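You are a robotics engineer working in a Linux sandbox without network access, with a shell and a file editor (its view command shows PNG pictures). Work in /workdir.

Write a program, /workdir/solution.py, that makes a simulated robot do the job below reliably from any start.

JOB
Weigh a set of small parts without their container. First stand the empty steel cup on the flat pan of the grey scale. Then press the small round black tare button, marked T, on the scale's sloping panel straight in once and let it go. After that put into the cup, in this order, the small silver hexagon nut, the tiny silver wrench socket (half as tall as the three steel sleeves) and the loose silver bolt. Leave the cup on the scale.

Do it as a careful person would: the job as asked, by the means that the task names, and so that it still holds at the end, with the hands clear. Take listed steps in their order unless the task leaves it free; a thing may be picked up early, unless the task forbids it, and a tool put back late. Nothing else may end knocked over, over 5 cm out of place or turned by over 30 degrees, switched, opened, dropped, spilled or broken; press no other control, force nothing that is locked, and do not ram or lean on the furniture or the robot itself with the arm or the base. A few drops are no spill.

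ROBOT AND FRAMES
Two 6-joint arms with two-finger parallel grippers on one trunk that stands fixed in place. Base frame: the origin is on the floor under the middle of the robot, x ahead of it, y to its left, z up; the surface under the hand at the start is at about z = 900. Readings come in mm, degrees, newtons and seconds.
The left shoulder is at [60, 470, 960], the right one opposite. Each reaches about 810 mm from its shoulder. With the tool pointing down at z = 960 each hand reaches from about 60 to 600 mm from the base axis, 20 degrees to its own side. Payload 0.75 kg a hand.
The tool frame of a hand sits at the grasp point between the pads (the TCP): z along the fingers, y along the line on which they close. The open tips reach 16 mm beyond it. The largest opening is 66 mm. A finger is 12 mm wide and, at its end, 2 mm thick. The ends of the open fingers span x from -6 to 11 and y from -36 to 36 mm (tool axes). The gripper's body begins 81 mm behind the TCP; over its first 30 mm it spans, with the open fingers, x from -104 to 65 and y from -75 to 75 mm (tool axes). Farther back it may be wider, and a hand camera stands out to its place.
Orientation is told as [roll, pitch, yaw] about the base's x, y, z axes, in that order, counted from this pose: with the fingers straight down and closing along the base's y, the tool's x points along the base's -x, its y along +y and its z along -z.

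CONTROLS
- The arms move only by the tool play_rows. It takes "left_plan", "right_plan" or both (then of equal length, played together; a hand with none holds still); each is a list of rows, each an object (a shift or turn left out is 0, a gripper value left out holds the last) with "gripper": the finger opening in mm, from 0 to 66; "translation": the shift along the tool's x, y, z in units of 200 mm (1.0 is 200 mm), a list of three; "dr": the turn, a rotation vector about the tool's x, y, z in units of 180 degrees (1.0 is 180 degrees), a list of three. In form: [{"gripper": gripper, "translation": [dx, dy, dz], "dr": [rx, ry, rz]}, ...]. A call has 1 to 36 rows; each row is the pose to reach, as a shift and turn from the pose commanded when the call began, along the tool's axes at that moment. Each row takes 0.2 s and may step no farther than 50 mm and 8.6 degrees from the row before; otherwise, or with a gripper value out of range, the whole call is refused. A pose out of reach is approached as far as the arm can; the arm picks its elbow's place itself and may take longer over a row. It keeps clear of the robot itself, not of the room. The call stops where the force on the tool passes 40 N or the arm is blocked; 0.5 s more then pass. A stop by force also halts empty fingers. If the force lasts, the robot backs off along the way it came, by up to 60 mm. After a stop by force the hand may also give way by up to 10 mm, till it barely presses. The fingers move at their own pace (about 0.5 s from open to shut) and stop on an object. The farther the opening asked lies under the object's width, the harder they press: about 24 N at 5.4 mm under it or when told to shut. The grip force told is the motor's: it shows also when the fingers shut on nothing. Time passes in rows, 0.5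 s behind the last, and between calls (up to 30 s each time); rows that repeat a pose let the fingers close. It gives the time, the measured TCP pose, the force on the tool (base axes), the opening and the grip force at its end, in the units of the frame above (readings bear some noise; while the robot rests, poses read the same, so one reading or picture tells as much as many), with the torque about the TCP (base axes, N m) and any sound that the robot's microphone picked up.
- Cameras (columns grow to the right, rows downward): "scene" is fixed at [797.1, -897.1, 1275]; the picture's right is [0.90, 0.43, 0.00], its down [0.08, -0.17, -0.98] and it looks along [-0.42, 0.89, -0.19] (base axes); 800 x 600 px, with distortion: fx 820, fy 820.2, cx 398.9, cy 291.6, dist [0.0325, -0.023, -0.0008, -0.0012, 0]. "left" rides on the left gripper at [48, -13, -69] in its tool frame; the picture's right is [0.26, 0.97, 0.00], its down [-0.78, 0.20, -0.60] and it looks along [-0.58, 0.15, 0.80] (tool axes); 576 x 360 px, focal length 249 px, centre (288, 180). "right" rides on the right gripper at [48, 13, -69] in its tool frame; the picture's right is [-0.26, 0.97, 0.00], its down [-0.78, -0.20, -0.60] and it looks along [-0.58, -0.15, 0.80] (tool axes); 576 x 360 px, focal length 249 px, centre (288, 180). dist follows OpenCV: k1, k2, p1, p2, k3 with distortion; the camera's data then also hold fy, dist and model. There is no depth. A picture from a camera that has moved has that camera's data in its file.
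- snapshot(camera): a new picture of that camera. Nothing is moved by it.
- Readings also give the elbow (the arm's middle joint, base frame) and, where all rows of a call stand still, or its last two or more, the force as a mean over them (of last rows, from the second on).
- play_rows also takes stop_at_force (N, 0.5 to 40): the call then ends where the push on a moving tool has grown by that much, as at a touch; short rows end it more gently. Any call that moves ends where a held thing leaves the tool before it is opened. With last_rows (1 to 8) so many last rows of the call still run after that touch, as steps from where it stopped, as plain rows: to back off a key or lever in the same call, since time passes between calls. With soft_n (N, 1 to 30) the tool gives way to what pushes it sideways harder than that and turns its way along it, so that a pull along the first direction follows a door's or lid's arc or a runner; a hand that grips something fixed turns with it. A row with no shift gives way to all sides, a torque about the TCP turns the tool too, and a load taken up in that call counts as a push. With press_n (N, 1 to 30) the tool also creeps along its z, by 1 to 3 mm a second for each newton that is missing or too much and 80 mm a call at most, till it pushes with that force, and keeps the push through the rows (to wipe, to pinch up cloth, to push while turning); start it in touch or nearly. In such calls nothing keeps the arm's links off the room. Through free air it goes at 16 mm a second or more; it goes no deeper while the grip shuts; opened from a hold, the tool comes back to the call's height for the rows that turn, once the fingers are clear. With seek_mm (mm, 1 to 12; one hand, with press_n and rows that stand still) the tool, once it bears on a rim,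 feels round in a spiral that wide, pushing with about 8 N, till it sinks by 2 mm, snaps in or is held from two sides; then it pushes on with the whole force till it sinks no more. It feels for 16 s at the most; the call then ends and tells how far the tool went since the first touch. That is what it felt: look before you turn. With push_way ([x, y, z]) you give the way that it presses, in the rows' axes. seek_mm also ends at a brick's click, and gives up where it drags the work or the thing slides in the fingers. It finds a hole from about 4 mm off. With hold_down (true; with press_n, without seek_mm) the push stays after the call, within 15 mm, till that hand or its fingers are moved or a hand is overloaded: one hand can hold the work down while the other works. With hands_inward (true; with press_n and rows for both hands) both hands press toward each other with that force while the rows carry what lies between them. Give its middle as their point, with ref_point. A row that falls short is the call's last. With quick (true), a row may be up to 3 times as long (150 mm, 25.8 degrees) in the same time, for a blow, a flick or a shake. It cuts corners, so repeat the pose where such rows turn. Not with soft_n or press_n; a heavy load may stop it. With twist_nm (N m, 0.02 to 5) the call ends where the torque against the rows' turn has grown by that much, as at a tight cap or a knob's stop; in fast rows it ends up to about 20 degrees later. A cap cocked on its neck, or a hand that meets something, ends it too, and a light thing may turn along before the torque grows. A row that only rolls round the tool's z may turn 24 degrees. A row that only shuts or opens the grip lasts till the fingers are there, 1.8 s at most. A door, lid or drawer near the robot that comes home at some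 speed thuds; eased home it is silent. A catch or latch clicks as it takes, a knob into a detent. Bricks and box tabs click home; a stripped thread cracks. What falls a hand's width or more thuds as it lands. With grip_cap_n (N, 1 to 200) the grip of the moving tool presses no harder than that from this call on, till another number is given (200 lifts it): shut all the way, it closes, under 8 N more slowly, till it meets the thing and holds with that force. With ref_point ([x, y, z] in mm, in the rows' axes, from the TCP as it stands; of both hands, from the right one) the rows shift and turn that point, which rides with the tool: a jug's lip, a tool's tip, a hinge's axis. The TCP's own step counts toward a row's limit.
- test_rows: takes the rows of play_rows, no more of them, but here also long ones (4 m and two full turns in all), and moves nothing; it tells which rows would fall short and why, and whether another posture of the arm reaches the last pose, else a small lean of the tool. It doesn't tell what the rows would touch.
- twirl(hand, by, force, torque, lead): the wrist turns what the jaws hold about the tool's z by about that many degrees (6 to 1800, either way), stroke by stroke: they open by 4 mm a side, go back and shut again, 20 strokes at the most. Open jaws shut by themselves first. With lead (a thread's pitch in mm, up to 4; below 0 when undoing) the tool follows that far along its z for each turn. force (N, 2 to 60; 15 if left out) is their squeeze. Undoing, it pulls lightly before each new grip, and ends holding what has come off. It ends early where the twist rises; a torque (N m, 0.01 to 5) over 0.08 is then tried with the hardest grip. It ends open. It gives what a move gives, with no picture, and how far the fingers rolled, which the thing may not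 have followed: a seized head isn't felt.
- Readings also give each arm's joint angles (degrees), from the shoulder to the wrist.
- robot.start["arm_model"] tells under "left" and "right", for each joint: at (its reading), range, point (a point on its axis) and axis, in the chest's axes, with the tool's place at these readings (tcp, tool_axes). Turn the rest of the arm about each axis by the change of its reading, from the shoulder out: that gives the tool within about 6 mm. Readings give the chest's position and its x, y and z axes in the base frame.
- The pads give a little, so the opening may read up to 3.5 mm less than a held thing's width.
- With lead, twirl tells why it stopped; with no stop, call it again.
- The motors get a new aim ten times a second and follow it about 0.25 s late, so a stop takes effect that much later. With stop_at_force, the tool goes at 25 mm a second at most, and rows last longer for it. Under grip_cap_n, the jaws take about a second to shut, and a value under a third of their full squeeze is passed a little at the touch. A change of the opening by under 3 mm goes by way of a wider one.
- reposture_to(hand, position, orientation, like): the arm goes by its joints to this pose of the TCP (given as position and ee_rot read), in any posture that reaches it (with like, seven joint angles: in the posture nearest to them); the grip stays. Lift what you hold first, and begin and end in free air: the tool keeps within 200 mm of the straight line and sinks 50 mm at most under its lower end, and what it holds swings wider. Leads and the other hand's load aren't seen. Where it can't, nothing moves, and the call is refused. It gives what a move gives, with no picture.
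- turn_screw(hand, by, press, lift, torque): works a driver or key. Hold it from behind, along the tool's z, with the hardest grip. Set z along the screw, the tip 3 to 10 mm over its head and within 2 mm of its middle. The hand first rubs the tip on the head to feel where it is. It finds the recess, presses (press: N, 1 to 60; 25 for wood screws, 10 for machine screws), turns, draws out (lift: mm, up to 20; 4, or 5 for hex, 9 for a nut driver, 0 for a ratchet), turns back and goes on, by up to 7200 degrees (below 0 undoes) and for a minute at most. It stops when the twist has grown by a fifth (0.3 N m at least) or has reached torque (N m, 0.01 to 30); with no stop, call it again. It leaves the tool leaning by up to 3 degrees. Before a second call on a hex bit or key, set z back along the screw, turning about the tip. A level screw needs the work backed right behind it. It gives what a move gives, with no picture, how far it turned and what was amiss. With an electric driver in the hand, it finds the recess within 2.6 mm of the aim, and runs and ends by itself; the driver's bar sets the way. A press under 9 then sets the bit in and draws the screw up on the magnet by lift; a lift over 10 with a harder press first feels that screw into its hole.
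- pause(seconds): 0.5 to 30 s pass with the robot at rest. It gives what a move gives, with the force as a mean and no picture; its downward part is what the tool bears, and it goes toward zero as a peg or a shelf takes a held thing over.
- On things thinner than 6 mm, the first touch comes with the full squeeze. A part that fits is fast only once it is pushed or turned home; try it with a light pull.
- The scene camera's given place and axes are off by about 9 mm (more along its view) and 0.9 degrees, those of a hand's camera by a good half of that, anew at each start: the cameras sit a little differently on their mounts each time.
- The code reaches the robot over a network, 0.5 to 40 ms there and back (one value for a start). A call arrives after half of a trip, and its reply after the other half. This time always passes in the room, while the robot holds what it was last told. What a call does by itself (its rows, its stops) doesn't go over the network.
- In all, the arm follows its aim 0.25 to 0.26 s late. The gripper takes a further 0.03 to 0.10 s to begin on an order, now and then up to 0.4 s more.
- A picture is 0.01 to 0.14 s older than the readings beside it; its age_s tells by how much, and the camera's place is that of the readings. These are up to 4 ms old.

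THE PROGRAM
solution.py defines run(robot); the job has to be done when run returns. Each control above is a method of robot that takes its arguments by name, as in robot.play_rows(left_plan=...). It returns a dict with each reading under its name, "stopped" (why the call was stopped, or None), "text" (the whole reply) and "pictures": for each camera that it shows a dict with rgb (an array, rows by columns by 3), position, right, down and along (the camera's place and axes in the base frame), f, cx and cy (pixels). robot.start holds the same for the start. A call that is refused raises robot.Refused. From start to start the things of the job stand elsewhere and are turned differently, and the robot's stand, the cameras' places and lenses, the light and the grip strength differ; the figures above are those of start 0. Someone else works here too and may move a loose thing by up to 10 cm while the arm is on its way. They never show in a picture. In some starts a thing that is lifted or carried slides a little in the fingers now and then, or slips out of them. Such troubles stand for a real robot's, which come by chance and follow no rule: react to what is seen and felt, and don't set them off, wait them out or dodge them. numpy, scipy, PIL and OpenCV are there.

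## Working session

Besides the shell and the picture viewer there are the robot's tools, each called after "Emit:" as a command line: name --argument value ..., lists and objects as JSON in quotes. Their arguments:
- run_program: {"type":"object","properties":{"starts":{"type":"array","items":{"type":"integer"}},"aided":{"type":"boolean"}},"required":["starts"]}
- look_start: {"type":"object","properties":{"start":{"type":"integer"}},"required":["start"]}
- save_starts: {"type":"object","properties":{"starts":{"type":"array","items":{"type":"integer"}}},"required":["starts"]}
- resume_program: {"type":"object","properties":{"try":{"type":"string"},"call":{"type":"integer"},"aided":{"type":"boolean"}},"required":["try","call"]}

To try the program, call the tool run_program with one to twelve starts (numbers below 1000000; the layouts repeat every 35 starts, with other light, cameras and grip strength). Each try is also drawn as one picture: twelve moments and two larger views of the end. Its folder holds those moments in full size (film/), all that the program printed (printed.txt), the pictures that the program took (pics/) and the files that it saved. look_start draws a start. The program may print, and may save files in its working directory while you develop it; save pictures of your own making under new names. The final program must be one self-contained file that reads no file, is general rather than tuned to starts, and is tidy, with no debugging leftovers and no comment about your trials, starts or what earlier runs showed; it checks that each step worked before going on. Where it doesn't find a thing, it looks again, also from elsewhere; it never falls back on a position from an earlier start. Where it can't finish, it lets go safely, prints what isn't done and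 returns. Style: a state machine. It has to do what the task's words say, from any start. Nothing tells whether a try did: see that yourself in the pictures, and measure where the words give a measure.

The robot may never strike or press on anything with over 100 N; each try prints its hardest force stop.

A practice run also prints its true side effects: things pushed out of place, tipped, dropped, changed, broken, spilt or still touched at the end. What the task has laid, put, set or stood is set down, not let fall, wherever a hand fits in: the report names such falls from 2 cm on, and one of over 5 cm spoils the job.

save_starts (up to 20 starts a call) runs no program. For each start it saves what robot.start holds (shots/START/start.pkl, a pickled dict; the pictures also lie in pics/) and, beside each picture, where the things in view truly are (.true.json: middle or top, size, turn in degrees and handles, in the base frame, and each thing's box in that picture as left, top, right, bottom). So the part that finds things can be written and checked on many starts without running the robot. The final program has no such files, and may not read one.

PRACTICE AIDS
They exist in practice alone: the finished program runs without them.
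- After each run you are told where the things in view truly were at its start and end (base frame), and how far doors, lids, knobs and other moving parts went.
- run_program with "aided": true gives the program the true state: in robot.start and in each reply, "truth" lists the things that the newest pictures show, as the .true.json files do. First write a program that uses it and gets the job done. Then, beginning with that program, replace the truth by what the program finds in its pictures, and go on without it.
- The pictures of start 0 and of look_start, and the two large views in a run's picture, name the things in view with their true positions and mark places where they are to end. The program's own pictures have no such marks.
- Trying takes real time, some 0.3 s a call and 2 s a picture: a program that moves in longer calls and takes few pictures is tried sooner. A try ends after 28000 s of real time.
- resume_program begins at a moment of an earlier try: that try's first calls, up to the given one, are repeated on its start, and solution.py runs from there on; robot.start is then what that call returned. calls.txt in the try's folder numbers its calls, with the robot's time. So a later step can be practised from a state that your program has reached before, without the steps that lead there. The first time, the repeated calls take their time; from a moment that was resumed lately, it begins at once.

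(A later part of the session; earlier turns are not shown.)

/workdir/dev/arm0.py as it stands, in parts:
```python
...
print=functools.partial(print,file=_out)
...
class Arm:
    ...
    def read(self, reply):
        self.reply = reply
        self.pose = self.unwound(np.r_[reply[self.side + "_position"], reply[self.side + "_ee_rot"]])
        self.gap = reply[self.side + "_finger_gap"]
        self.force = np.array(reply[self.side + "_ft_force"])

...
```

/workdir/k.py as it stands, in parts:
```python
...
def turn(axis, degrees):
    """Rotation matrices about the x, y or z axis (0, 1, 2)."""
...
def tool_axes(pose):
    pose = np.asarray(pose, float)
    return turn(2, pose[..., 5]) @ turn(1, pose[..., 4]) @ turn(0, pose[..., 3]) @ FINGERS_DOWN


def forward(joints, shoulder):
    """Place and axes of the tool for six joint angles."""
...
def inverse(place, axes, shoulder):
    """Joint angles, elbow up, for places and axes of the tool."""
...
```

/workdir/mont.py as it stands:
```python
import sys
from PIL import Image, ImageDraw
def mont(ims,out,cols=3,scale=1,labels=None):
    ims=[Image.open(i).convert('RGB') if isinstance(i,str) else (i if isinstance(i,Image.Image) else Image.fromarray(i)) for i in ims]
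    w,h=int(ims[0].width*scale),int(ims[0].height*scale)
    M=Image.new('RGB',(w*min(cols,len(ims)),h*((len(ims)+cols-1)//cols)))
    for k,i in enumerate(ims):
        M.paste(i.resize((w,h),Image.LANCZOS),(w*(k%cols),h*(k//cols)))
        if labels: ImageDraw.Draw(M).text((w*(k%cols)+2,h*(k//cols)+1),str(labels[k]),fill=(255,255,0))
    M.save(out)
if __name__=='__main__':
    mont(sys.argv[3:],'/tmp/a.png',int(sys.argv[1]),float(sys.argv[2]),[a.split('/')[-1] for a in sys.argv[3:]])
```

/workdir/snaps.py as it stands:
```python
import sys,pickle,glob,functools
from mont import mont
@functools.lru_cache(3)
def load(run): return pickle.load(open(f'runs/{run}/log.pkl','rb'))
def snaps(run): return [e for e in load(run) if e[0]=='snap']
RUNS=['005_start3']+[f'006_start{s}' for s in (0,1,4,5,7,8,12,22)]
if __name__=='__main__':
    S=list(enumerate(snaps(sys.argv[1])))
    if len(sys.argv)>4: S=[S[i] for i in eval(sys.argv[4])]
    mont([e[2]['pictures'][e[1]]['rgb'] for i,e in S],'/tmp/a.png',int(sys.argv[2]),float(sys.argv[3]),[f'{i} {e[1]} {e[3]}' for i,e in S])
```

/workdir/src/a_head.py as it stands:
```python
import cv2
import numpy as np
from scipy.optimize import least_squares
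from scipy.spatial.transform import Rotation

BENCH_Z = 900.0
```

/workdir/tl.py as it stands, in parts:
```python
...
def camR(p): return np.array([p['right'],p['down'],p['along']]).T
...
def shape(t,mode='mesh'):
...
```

View /tmp/a.png

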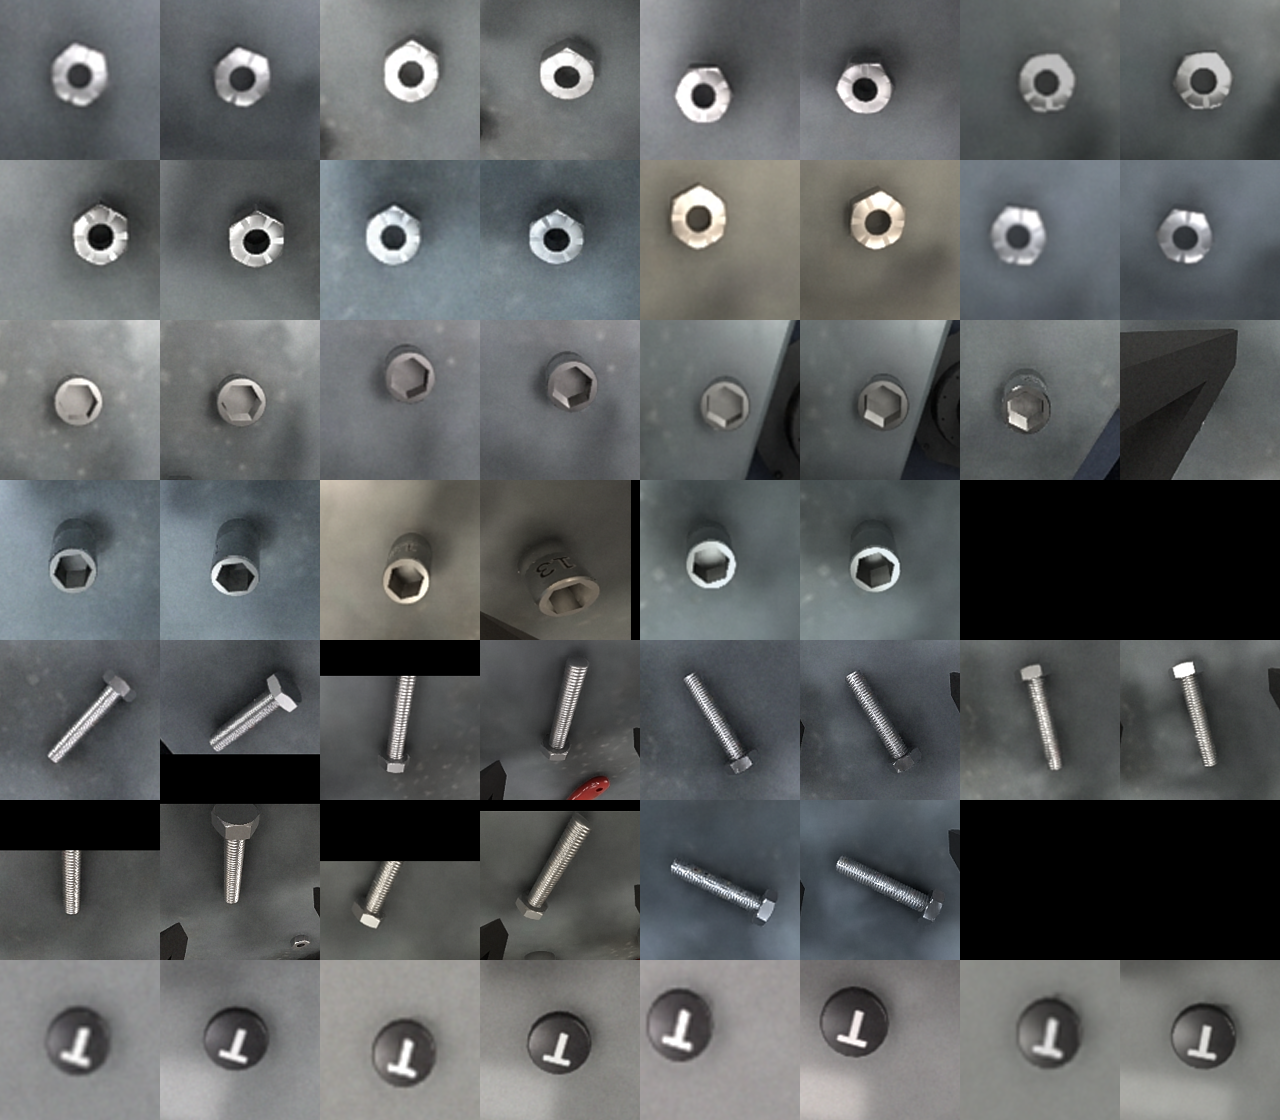

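```bash
cd /workdir; cat > src/c_vision.py <<'E'


# --------------------------------------------------------------------------
# Seeing. Things are found by laying their outlines over a picture's edges.
# --------------------------------------------------------------------------

def strokes(corners, count, sided=False):
    """Samples [point, direction, sided] along a path; a sided one is darker on its left."""
    corners = np.asarray(corners, float)
    steps = np.diff(corners, axis=0)
    points = corners[:-1, None] + steps[:, None] * ((np.arange(count) + 0.5) / count)[:, None]
    ways = np.repeat(steps / np.linalg.norm(steps, axis=1, keepdims=True), count, axis=0)
    return np.c_[points.reshape(-1, 3), ways, np.full(len(ways), sided)]


def polygon(radius, corners, z=0.0):
    angles = np.linspace(0, 2 * np.pi, corners + 1)
    return np.c_[radius * np.cos(angles), radius * np.sin(angles), np.full(corners + 1, z)]


def arch(x, radius):
    """The upper half of a circle round the x axis."""
    return polygon(radius, 10, x)[:6, [2, 0, 1]]


def flanks(back, front, radius, count, sided=False):
    """Both sides of a rod along the x axis; a sided one is lighter than its ground."""
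    return np.r_[strokes([[back, radius, 0], [front, radius, 0]], count, sided),
                 strokes([[front, -radius, 0], [back, -radius, 0]], count, sided)]


class Shape:
    """The outline of a thing round its mark, which lies `height` over what it rests on."""

    def __init__(self, name, outline, height, period, yaws, blur, lying=False, slope=0.0):
        outline, tilt = np.vstack(outline), turn(1, -slope).T
        self.points, self.ways, self.sided = outline[:, :3] @ tilt, outline[:, 3:6] @ tilt, outline[:, 6] > 0
        self.name, self.height, self.period, self.blur, self.lying = name, height, period, blur, lying
        self.yaws = np.arange(yaws) * period / yaws
        self.radius = np.linalg.norm(self.points, axis=1).max()

    def placed(self, spots, eye):
        """Points and directions at spots [x, y, z, yaw]; what lies is rolled to face the eye."""
        axes = turn(2, spots[:, 3])
        if self.lying:
            sight = np.einsum("nij,ni->nj", axes, eye - spots[:, :3])
            axes = axes @ turn(0, np.degrees(np.arctan2(-sight[:, 1], sight[:, 2])))
        axes = np.swapaxes(axes, 1, 2)
        return spots[:, None, :3] + self.points @ axes, self.ways @ axes


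PANEL_SLOPE = 30.7
LETTER_T = [[4.3, 3.9, 0], [4.3, -3.9, 0], [2.6, -3.9, 0], [2.6, -1, 0], [-4.3, -1, 0],
            [-4.3, 1, 0], [2.6, 1, 0], [2.6, 3.9, 0], [4.3, 3.9, 0]]

CUP = Shape("cup", [strokes(polygon(35.3, 48), 1), strokes(polygon(33.3, 48), 1)], 50.0, 360, 1, 0.5)
NUT = Shape("nut", [strokes(polygon(4.3, 16), 1, True), strokes(polygon(9.3, 6, -0.7), 4)], 8.0, 60, 3, 0.5)
SOCKET = Shape("socket", [strokes(polygon(9.2, 24), 1), strokes(polygon(7.6, 6), 3)], 28.0, 60, 3, 0.4)
BOLT = Shape("bolt", [flanks(-27, 20, 4.6, 12, True), flanks(22.5, 28.5, 9.3, 2), strokes(arch(-28.5, 4.4), 1),
                      strokes(arch(22, 9.3), 1), strokes(arch(28.7, 9.3), 1)], 8.5, 360, 36, 0.8, lying=True)
BUTTON = Shape("button", [strokes(polygon(8.7, 24), 1, True), strokes(LETTER_T, 2, True)],
               66.0, 360, 18, 0.5, slope=PANEL_SLOPE)


def sample(image, pixels):
    """Values of an image at pixels [..., count, 2]."""
    flat = pixels.reshape(-1, pixels.shape[-2], 2).astype(np.float32)
    return cv2.remap(image, flat, None, cv2.INTER_LINEAR).reshape(pixels.shape[:-1] + image.shape[2:])


def climb(merit, start, steps, rounds=14):
    """Pattern search for the top of merit(rows); `steps` holds one first step a row."""
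    pattern = np.stack(np.meshgrid(*[[0, -1, 1]] * len(steps)), -1).reshape(-1, len(steps)) @ steps
    best = np.array(start, float)
    for _ in range(rounds):
        choice = np.argmax(merit(best + pattern))
        best = best + pattern[choice]
        pattern = pattern * (0.9 if choice else 0.5)
    return best


class View:
    """A picture with its camera's place, and with the pixels that the fingers leave free."""

    def __init__(self, picture, eye, axes, free=None):
        self.rgb, self.eye, self.axes = picture["rgb"], eye, axes
        self.focal, self.centre = picture["f"], np.array([picture["cx"], picture["cy"]]) - 0.5
        grey = self.rgb.mean(axis=2).astype(np.float32)
        self.free = np.ones_like(grey) if free is None else free
        self.grey = np.log(grey + 0.5 * np.median(grey[self.free > 0]))
        self.cache = {}

    def project(self, points):
        local = (points - self.eye) @ self.axes
        return local[..., :2] / np.maximum(local[..., 2:], 1.0) * self.focal + self.centre

    def on_level(self, pixels, z):
        rays = np.c_[(pixels - self.centre) / self.focal, np.ones(len(pixels))] @ self.axes.T
        return self.eye + rays * ((z - self.eye[2]) / np.minimum(rays[:, 2:], -1e-3))

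    def pixels_per_mm(self, point):
        return self.focal / max((point - self.eye) @ self.axes[:, 2], 40.0)

    def gradient(self, blur):
        blur = round(max(blur, 0.6), 1)
        if blur not in self.cache:
            down, right = np.gradient(cv2.GaussianBlur(self.grey, (0, 0), blur))
            self.cache[blur] = np.dstack([right * self.free, down * self.free, self.free])
        return self.cache[blur]

    def edges(self, points, ways, sided, blur):
        """The picture's slope across and along each sample of an outline, and whether it shows."""
        pixels = self.project(points)
        way = self.project(points + 0.1 * ways) - pixels
        way /= np.hypot(way[..., :1], way[..., 1:]) + 1e-9
        right, down, shown = np.moveaxis(sample(self.gradient(blur), pixels), -1, 0)
        across = down * way[..., 0] - right * way[..., 1]
        return np.where(sided, across, np.abs(across)), right * way[..., 0] + down * way[..., 1], shown

    def match(self, shape, spots, blur):
        """How well (up to 1) the picture's edges follow the outline at each spot."""
        across, along, shown = self.edges(*shape.placed(spots, self.eye), shape.sided, blur)
        agreement = (across * np.abs(across) - along**2) / (across**2 + along**2 + FAINT_EDGE**2)
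        return agreement.mean(axis=1) / np.maximum(shown.mean(axis=1), 0.5 if shape is CUP else 0.9)

    def refine(self, shape, spot, depth_doubt=0.0):
        """The best spot near the given one, and its match. With doubt, its size tells its distance."""
        scale = self.pixels_per_mm(spot[:3])
        blur, step = shape.blur * scale, max(0.6, 0.8 / scale)
        sight = (spot[:3] - self.eye) / np.linalg.norm(spot[:3] - self.eye)
        steps = [[step, 0, 0, 0], [0, step, 0, 0], [0, 0, 0, np.degrees(step / shape.radius)]]
        if depth_doubt:
            steps.append(np.r_[1.5 * sight, 0])

        def merit(spots):
            across, along, _ = self.edges(*shape.placed(spots, self.eye), shape.sided, blur)
            strength = np.sqrt(np.maximum(across - 0.5 * np.abs(along), 0) + FAINT_EDGE).mean(axis=1)
            return np.log(strength) - 0.004 * ((spots[:, 2] - spot[2]) / (depth_doubt or 1))**2

        best = climb(merit, spot, np.array(steps))
        return best, self.match(shape, best[None], blur)[0]

    def search(self, shape, z, wanted, count=4):
        """The best [(spot, match)] with the mark at height z, among the places that are wanted."""
        height, width = self.grey.shape
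        scale = self.focal / max(self.eye[2] - z, 60.0)
        stride = max(1.2, 1.6 * shape.blur * scale)
        pixels = np.mgrid[0:width:stride, -0.3 * height:height:stride].reshape(2, -1).T
        places = self.on_level(pixels, z)
        keep = wanted(places) & (np.linalg.norm(places - self.eye, axis=1) < 2.2 * (self.eye[2] - z))
        if not keep.any():
            return []
        scale = self.pixels_per_mm(np.median(places[keep], axis=0))
        blur = shape.blur * scale
        if shape is not CUP:
            slope = np.linalg.norm(self.gradient(blur)[..., :2], axis=2)
            busy = cv2.GaussianBlur(np.float32(slope > 1.5 * FAINT_EDGE), (0, 0), 7 * scale) * self.free
            column, row = np.maximum(pixels, 0).astype(int).T
            keep &= (busy[row, column] > 0.2) & (row > 0)
        places = places[keep]
        if not len(places):
            return []
        matches = np.array([
            np.concatenate([self.match(shape, np.c_[batch, np.full(len(batch), yaw)], blur)
                            for batch in np.array_split(places, len(places) // 2000 + 1)])
            for yaw in shape.yaws])
        best, found = matches.max(axis=0), []
        while len(found) < count and best.max() > 0.1:
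            index = best.argmax()
            found.append(self.refine(shape, np.r_[places[index], shape.yaws[matches[:, index].argmax()]]))
            best[np.linalg.norm(places - places[index], axis=1) < 6] = 0
        return sorted(found, key=lambda each: -each[1])


FAINT_EDGE = 0.015


def finger(gap, side, length=85.0, count=2):
    """Points on the four long edges of a finger, in the tool's frame."""
    back = np.linspace(0, length, count)
    return np.vstack([np.c_[x, side * (gap / 2 + y), 16 - back]
                      for x in (8.4 + 0.203 * back, -1.25 - 0.368 * back)
                      for y in (0.101 * back, 2.43 + 0.426 * np.minimum(back, 60))])


def knuckle(gap, side):
    """Corners of the bulge at a finger's root, on the camera's side."""
    return np.array([[x, side * (gap / 2 + y), z] for y in (5, 29)
                     for x, z in ((19, -37), (34, -56), (37, -62), (36, -68), (0, -70))], float)


def free_pixels(picture, mount, gap):
    """1 where the camera sees past the fingers, else 0."""
    view = View(picture, *mount)
    hidden = np.zeros(view.grey.shape, np.uint8)
    for side in (-1, 1):
        for solid in (finger(gap, side), knuckle(gap, side)):
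            cv2.fillConvexPoly(hidden, cv2.convexHull(view.project(solid).astype(np.int32)), 1)
    hidden[[0, -1]] = hidden[:, [0, -1]] = 1
    return np.float32(1 - cv2.dilate(hidden, np.ones((7, 7), np.uint8)))
E
cat src/a_head.py src/b_kin.py src/c_vision.py > k.py
cat > vt.py <<'E'
from snaps import *
from k import *
from tl import camR
np.set_printoptions(precision=1,suppress=True,linewidth=200)
G,M=pickle.load(open('mounts.pkl','rb'))
NOM={'left':(np.array([47.8,-12.7,-69.85]),Rotation.from_euler('xyz',[-36.64,0,75.15],degrees=True).as_matrix()),'right':(np.array([47.8,12.7,-69.85]),Rotation.from_euler('xyz',[-36.64,0,104.85],degrees=True).as_matrix())}
def mk(run,e):
    p=e[2]['pictures'][e[1]]; C,R=M[run,e[1]]; C=C-[1.3,0,0]
    A=camR(p)@NOM[e[1]][1].T; t=p['position']-A@NOM[e[1]][0]
    v=View(p,t+A@C,A@R,free_pixels(p,(C,R),e[4])); v.tool=(t,A); v.mount=(C,R); return v
SH={'steel cup':CUP,'nut':NUT,'socket':SOCKET,'bolt':BOLT,'parts scale tare button':BUTTON}
def marks(T):
    o={}
    for t in T:
        if t['name'] in SH:
            s=SH[t['name']]; o[s]=np.r_[t['centre'][:2],t.get('foot_top_z',[900])[0]+s.height,t.get('yaw',0)]
    return o
def draw(J,v,shape,spot,col=(255,0,0),A=np.array([[1,0,0],[0,1,0.]])):
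    for u in v.project(shape.placed(spot[None],v.eye)[0][0]): cv2.circle(J,tuple(((A@np.r_[u,1])*16).astype(int)),14,col,-1,cv2.LINE_AA,4)
def crop(v,shape,spot,n=150):
    u=v.project(spot[:3]); s=n/2/(shape.radius*1.5*v.pixels_per_mm(spot[:3])); A=np.array([[s,0,n/2-s*u[0]],[0,s,n/2-s*u[1]]])
    J=cv2.warpAffine(v.rgb,A,(n,n),flags=cv2.INTER_CUBIC); draw(J,v,shape,spot,A=A); return J
E
cat > t1.py <<'E'
from vt import *
import time
OBS=[]; C={s:[] for s in SH.values()}
for run in RUNS:
    for i,e in enumerate(snaps(run)):
        if e[4]<60 or e[3]=='display': continue
        v=mk(run,e)
        for s,m in marks(e[2]['truth']).items():
            P,W=s.placed(m[None],v.eye)
            if v.edges(P,W,s.sided,1)[2].mean()<(.6 if s is CUP else .95): continue
            f=v.search(s,m[2],lambda p:np.linalg.norm(p-m[:3],axis=1)<35,2)
            if f:
                sp,sc=f[0]; d=np.linalg.norm(m[:3]-v.eye)
                s2=v.refine(s,sp,20)[0] if d<190 else sp
                OBS.append((run,i,e[1],s.name,m,sp,sc,v.project(sp[:3]),v.tool,v.mount,d,s2))
                C[s].append((crop(v,s,s2),'%s %.2f d%d'%(run[9:],sc,d)))
pickle.dump(OBS,open('/tmp/obs.pkl','wb'))
o=[]
for s in C: o+=[C[s][int(k)] for k in np.linspace(0,len(C[s])-1,10)]
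mont([a for a,b in o],'/tmp/a.png',10,1,[b for a,b in o])
for n in('cup','nut','socket','bolt','button'):
    for lo,hi in((0,190),(190,300),(300,600)):
        x=[o[6] for o in OBS if o[3]==n and lo<o[10]<=hi]
        if x: print(n,lo,len(x),np.percentile(x,[0,10,50,90]).round(2).tolist())
E
time python3 t1.py
```

```text
cup 0 25 [0.43, 0.64, 0.77, 0.85]
cup 190 23 [0.26, 0.66, 0.85, 0.9]
cup 300 14 [0.23, 0.52, 0.72, 0.81]
nut 0 35 [0.69, 0.83, 0.89, 0.93]
nut 190 28 [0.76, 0.85, 0.88, 0.91]
nut 300 18 [0.21, 0.31, 0.84, 0.91]
socket 0 33 [0.49, 0.65, 0.8, 0.96]
socket 190 26 [0.43, 0.56, 0.88, 0.97]
socket 300 11 [0.53, 0.69, 0.85, 0.95]
bolt 0 15 [0.54, 0.56, 0.67, 0.73]
bolt 190 29 [0.24, 0.33, 0.63, 0.78]
bolt 300 12 [0.34, 0.38, 0.63, 0.77]
button 0 18 [0.34, 0.38, 0.42, 0.61]
button 190 25 [0.19, 0.2, 0.47, 0.72]
real	0m34.246s
user	0m50.894s
sys	0m1.122s
```

View /tmp/a.png

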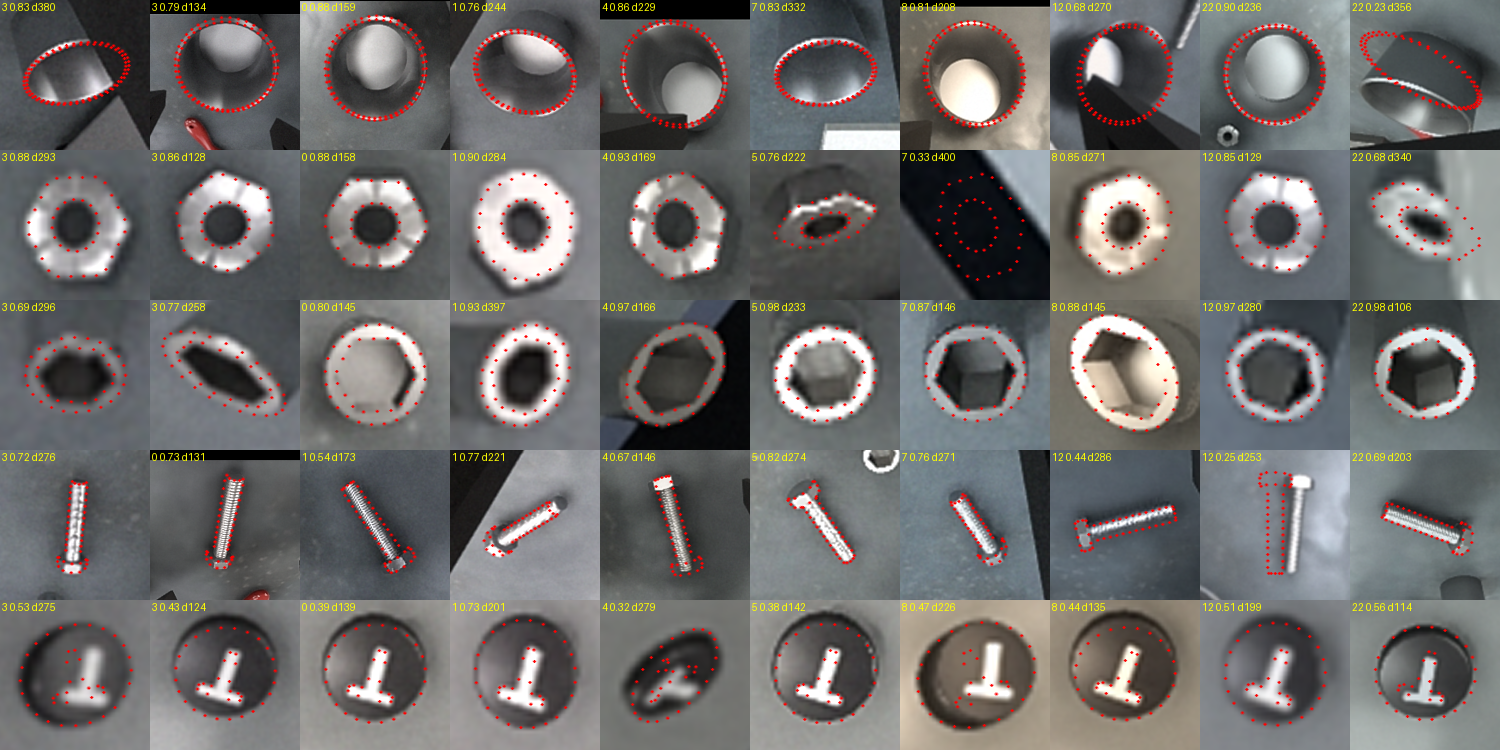

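```bash
cd /workdir; python3 - <<'E'
s=open('src/c_vision.py').read()
s=s.replace('''def strokes(corners, count, sided=False):
    """Samples [point, direction, sided] along a path; a sided one is darker on its left."""''','''def strokes(corners, count, sided=False, wall=0.0):
    """Samples along a path. If sided, it is darker on its left; a wall may fall from it."""''')
s=s.replace("np.full(len(ways), sided)]","np.tile([sided, wall], (len(ways), 1))]")
s=s.replace('''        self.name, self.height''','''        self.walls = outline[:, 7:] * -tilt[2]
        self.name, self.height''')
s=s.replace('''        if self.lying:
            sight = np.einsum("nij,ni->nj", axes, eye - spots[:, :3])
''','''        sight = np.einsum("nij,ni->nj", axes, eye - spots[:, :3])
        points = self.points
        if self.walls.any():
            points = points + (sight @ np.cross(self.walls, self.ways).T > 0)[..., None] * self.walls
        if self.lying:
''')
s=s.replace("+ self.points @ axes","+ points @ axes").replace("strokes(polygon(8.7, 24), 1, True)","strokes(polygon(8.5, 24), 1, True, wall=3.5)")
open('src/c_vision.py','w').write(s)
E
cat src/a_head.py src/b_kin.py src/c_vision.py > k.py; python3 t1.py | grep button; cat > t2.py <<'E'
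from vt import *
OBS=pickle.load(open('/tmp/obs.pkl','rb'))
SHO={'left':np.array([60.,470,960]),'right':np.array([60.,-470,960])}
for run in RUNS:
    O=[o for o in OBS if o[0]==run and o[2]=='left' and o[3]!='bolt' and o[6]>(.45 if o[3]=='button' else .7)]
    Q=[inverse(*o[8],SHO['left']) for o in O]
    def res(x):
        r=[]
        for o,q in zip(O,Q):
            t,A=forward(q+x[:6],SHO['left']); C,R=o[9]; X=(o[4][:3]-(t+A@(C+x[9:12])+x[6:9]))@(A@R)
            r+=list((X[:2]/X[2]*248.6+[287.5,179.5]-o[7])*X[2]/248.6)
        return np.array(r)
    out=[run[4:],len(O),'raw %.1f'%res(np.zeros(12)).std()]
    for n in(6,12):
        f=lambda z:np.r_[res(np.r_[z,np.zeros(12-n)]),z*.2]
        z=least_squares(f,np.zeros(n),loss='soft_l1').x; r=f(z)[:-n]; out+=['|',z,'%.2f'%(np.median(np.abs(r))*1.48)]
    print(*out)
    print('    ',*['%s%s'%(o[3][:3],(o[11]-o[4])[:3]) for o in O if o[10]<135])
E
python3 t2.py
```

```text
button 0 18 [0.42, 0.53, 0.64, 0.79]
button 190 25 [0.34, 0.58, 0.71, 0.84]
start3 24 raw 4.2 | [ 0.1 -0.1  0.2 -0.3 -0.2 -2.5] 0.40 | [-0.   0.1  0.1 -0.4 -0.2 -2.6  1.3  1.1 -1.1 -0.5 -0.1 -1.8] 0.36
     nut[ 1.3 -1.2  5.8] cup[-1.1  1.5  2.6] cup[1.1 0.7 0.6] but[-3.8 -0.8  4.1]
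start0 28 raw 3.5 | [ 0.3 -0.5  0.4 -1.1 -0.4  1.9] 0.44 | [ 0.3 -0.3  0.  -1.3 -0.4  1.7 -0.3  1.4 -1.8 -0.5 -0.2 -1.2] 0.20
     nut[ 0.5  2.7 -0. ] nut[ 0.6  1.6 -1.6] cup[ 0.2  2.7 -0.2] cup[0.  2.1 0.5] but[-2.5 -0.3  3.8]
start1 22 raw 6.0 | [ 0.6  0.2 -0.9 -0.4  2.4 -0.9] 0.54 | [ 0.2  0.3 -0.6 -0.6  2.5 -1.2  5.2  1.  -0.9 -0.6 -0.2 -1.5] 0.20
     nut[-1.  -6.   3.1] nut[-1.2 -5.4  1.4] soc[-1.  -8.2 -5.7] but[-8.1 -7.8  4.2]
start4 20 raw 6.0 | [ 0.1  0.2 -0.  -0.2 -0.5  3.3] 0.44 | [ 0.2  0.5  0.1 -0.2 -0.8  3.3 -0.3 -0.7  1.3 -0.4  0.6 -2.7] 0.19
     nut[-1.  -0.2  5.2] soc[-2.2  1.7 -4.1] soc[-1.4  1.7 -0.9] but[-5.5  1.1  4.1]
start5 17 raw 3.8 | [ 0.3  0.  -0.2 -1.6 -0.1  0.8] 0.77 | [ 0.5  0.3 -0.2 -1.6 -0.8  0.9 -3.6  1.3  1.9 -0.7 -0.3 -0.4] 0.26
     nut[1.2 5.3 2.2] nut[1.1 4.9 2.5] cup[-0.3  2.2 -0.3] cup[-0.1  1.2 -0.9] but[-1.9  2.   1.7]
start7 19 raw 9.0 | [-0.2  0.2 -0.5  0.7  0.6  4.1] 0.57 | [-0.2  0.3 -0.2  0.6  0.4  3.9  0.9 -0.2  0.3 -0.8 -0.2 -1.7] 0.30
     nut[-2.4  0.5  1.7] soc[ 0.4 -3.6 -6.1] soc[ 0.8 -3.5 -4.9] cup[-1.4 -1.9  1.3] but[-6.7 -1.4  1.9]
start8 17 raw 8.8 | [ 2.4 -0.9  1.1 -5.6  0.4  0.2] 1.01 | [ 1.9 -0.3 -0.1 -5.7  0.9 -0.3  2.2  4.6 -1.5 -0.7  0.1 -0.5] 0.39
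     nut[ 6.  -4.6 -0.7] soc[ 4.1 -7.   0.7] nut[ 3.8 -5.2 -0.4] soc[ 1.4 -8.3  2.5] soc[ 7.5 -3.7 -7.6] soc[ 4.6 -4.8 -6.2]
start12 15 raw 9.2 | [ 0.1 -0.4  0.  -1.5 -0.  -2.7] 0.74 | [ 0.5  0.4 -0.6 -1.9 -0.3 -2.7 -3.4  2.1  0.1 -0.7  0.3 -2.2] 0.33
     nut[6.1 0.5 1.6] nut[5.1 0.2 1. ] but[-0.7  1.   3.4]
start22 22 raw 6.6 | [-1.  -0.4  0.1  2.8 -0.   3.3] 0.54 | [-1.1  0.1  0.1  2.7  0.1  3.2  1.8  0.3  1.  -0.2 -0.3 -2.1] 0.36
     soc[-1.8 -2.8 -2.9] soc[-1.  -2.  -2.8] cup[-3.4 -2.6  1.6] cup[-0.5 -2.  -0.5] but[-7.1 -1.5  1.6]
```

```bash
cd /workdir; cat >> t2.py <<'E'
    CAL=globals().setdefault('CAL',{}); CAL[run]=z
pickle.dump(CAL,open('cal.pkl','wb'))
z=CAL['006_start0']; pose=np.array([429.9,31.6,914.7,.4,.1,-.1]); print('contact z',forward(inverse(pose[:3],tool_axes(pose),SHO['left'])+z[:6],SHO['left'])[0]+z[6:9])
E
python3 t2.py | tail -1; cat >> vt.py <<'E'
import os
CAL=pickle.load(open('cal.pkl','rb'))
def mkc(run,e):
    v=mk(run,e); z=CAL[run]; S=np.array([60.,470,960]); t,A=forward(inverse(*v.tool,S)+z[:6],S); v.eye=t+A@(v.mount[0]+z[9:])+z[6:9]; v.axes=A@v.mount[1]; return v
E
cat > t3.py <<'E'
from vt import *
acc={s:[] for s in SH.values()}
for run in RUNS:
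    for i,e in enumerate(snaps(run)):
        if e[4]<60 or e[3]=='display' or e[1]!='left': continue
        v=mkc(run,e)
        for s,m in marks(e[2]['truth']).items():
            P,W=s.placed(m[None],v.eye); d=np.linalg.norm(m[:3]-v.eye)
            if v.edges(P,W,s.sided,1)[2].mean()<.95 or d>(300 if s is BOLT else 190) or (v.eye[2]-m[2])/d<.6 and s is not BUTTON: continue
            if s is not BOLT:
                m=max([v.refine(s,m+[0,0,0,y]) for y in (s.yaws if s.period==60 else [0])],key=lambda a:a[1])[0]
            R={CUP:42,BOLT:36}.get(s,12); g=np.linspace(-R,R,360); pts=np.dstack([*np.meshgrid(g,-g),np.zeros((360,360))]).reshape(-1,3)
            sh=Shape('x',[np.c_[pts,np.zeros((len(pts),5))]],0,360,1,1,s.lying,PANEL_SLOPE if s is BUTTON else 0)
            u=v.project(sh.placed(m[None],v.eye)[0][0]).reshape(360,360,2); gr=np.linalg.norm(sample(v.gradient(.6),u)[...,:2],axis=2)
            acc[s].append((sample(v.rgb,u),gr))
o=[np.mean([a for a,b in acc[s]],0).astype(np.uint8) for s in acc]
for s in acc:
    g=np.mean([np.sqrt(b) for a,b in acc[s]],0); o.append(np.dstack([(g/g.max()*255).astype(np.uint8)]*3)); print(s.name,len(acc[s]))
    R={CUP:42,BOLT:36}.get(s,12); x=np.linspace(-R,R,360); r=np.hypot(*np.meshgrid(x,x)); k=(r/.1).astype(int).ravel(); pr=np.bincount(k,g.ravel())/np.maximum(1,np.bincount(k))
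    print([round(j*.1+.05,2) for j in range(20,int(R*10)-4) if pr[j]==pr[j-4:j+5].max() and pr[j]>.6*pr[20:].max()])
mont(o,'/tmp/a.png',5,1)
E
python3 t3.py
```

```text
contact z [429.5  30.9 916. ]
cup 10
[32.25, 33.55, 35.35]
nut 30
[3.95, 8.75]
socket 26
[6.65, 8.85]
bolt 16
[2.85, 3.45, 8.45, 9.45]
button 18
[8.45]
```

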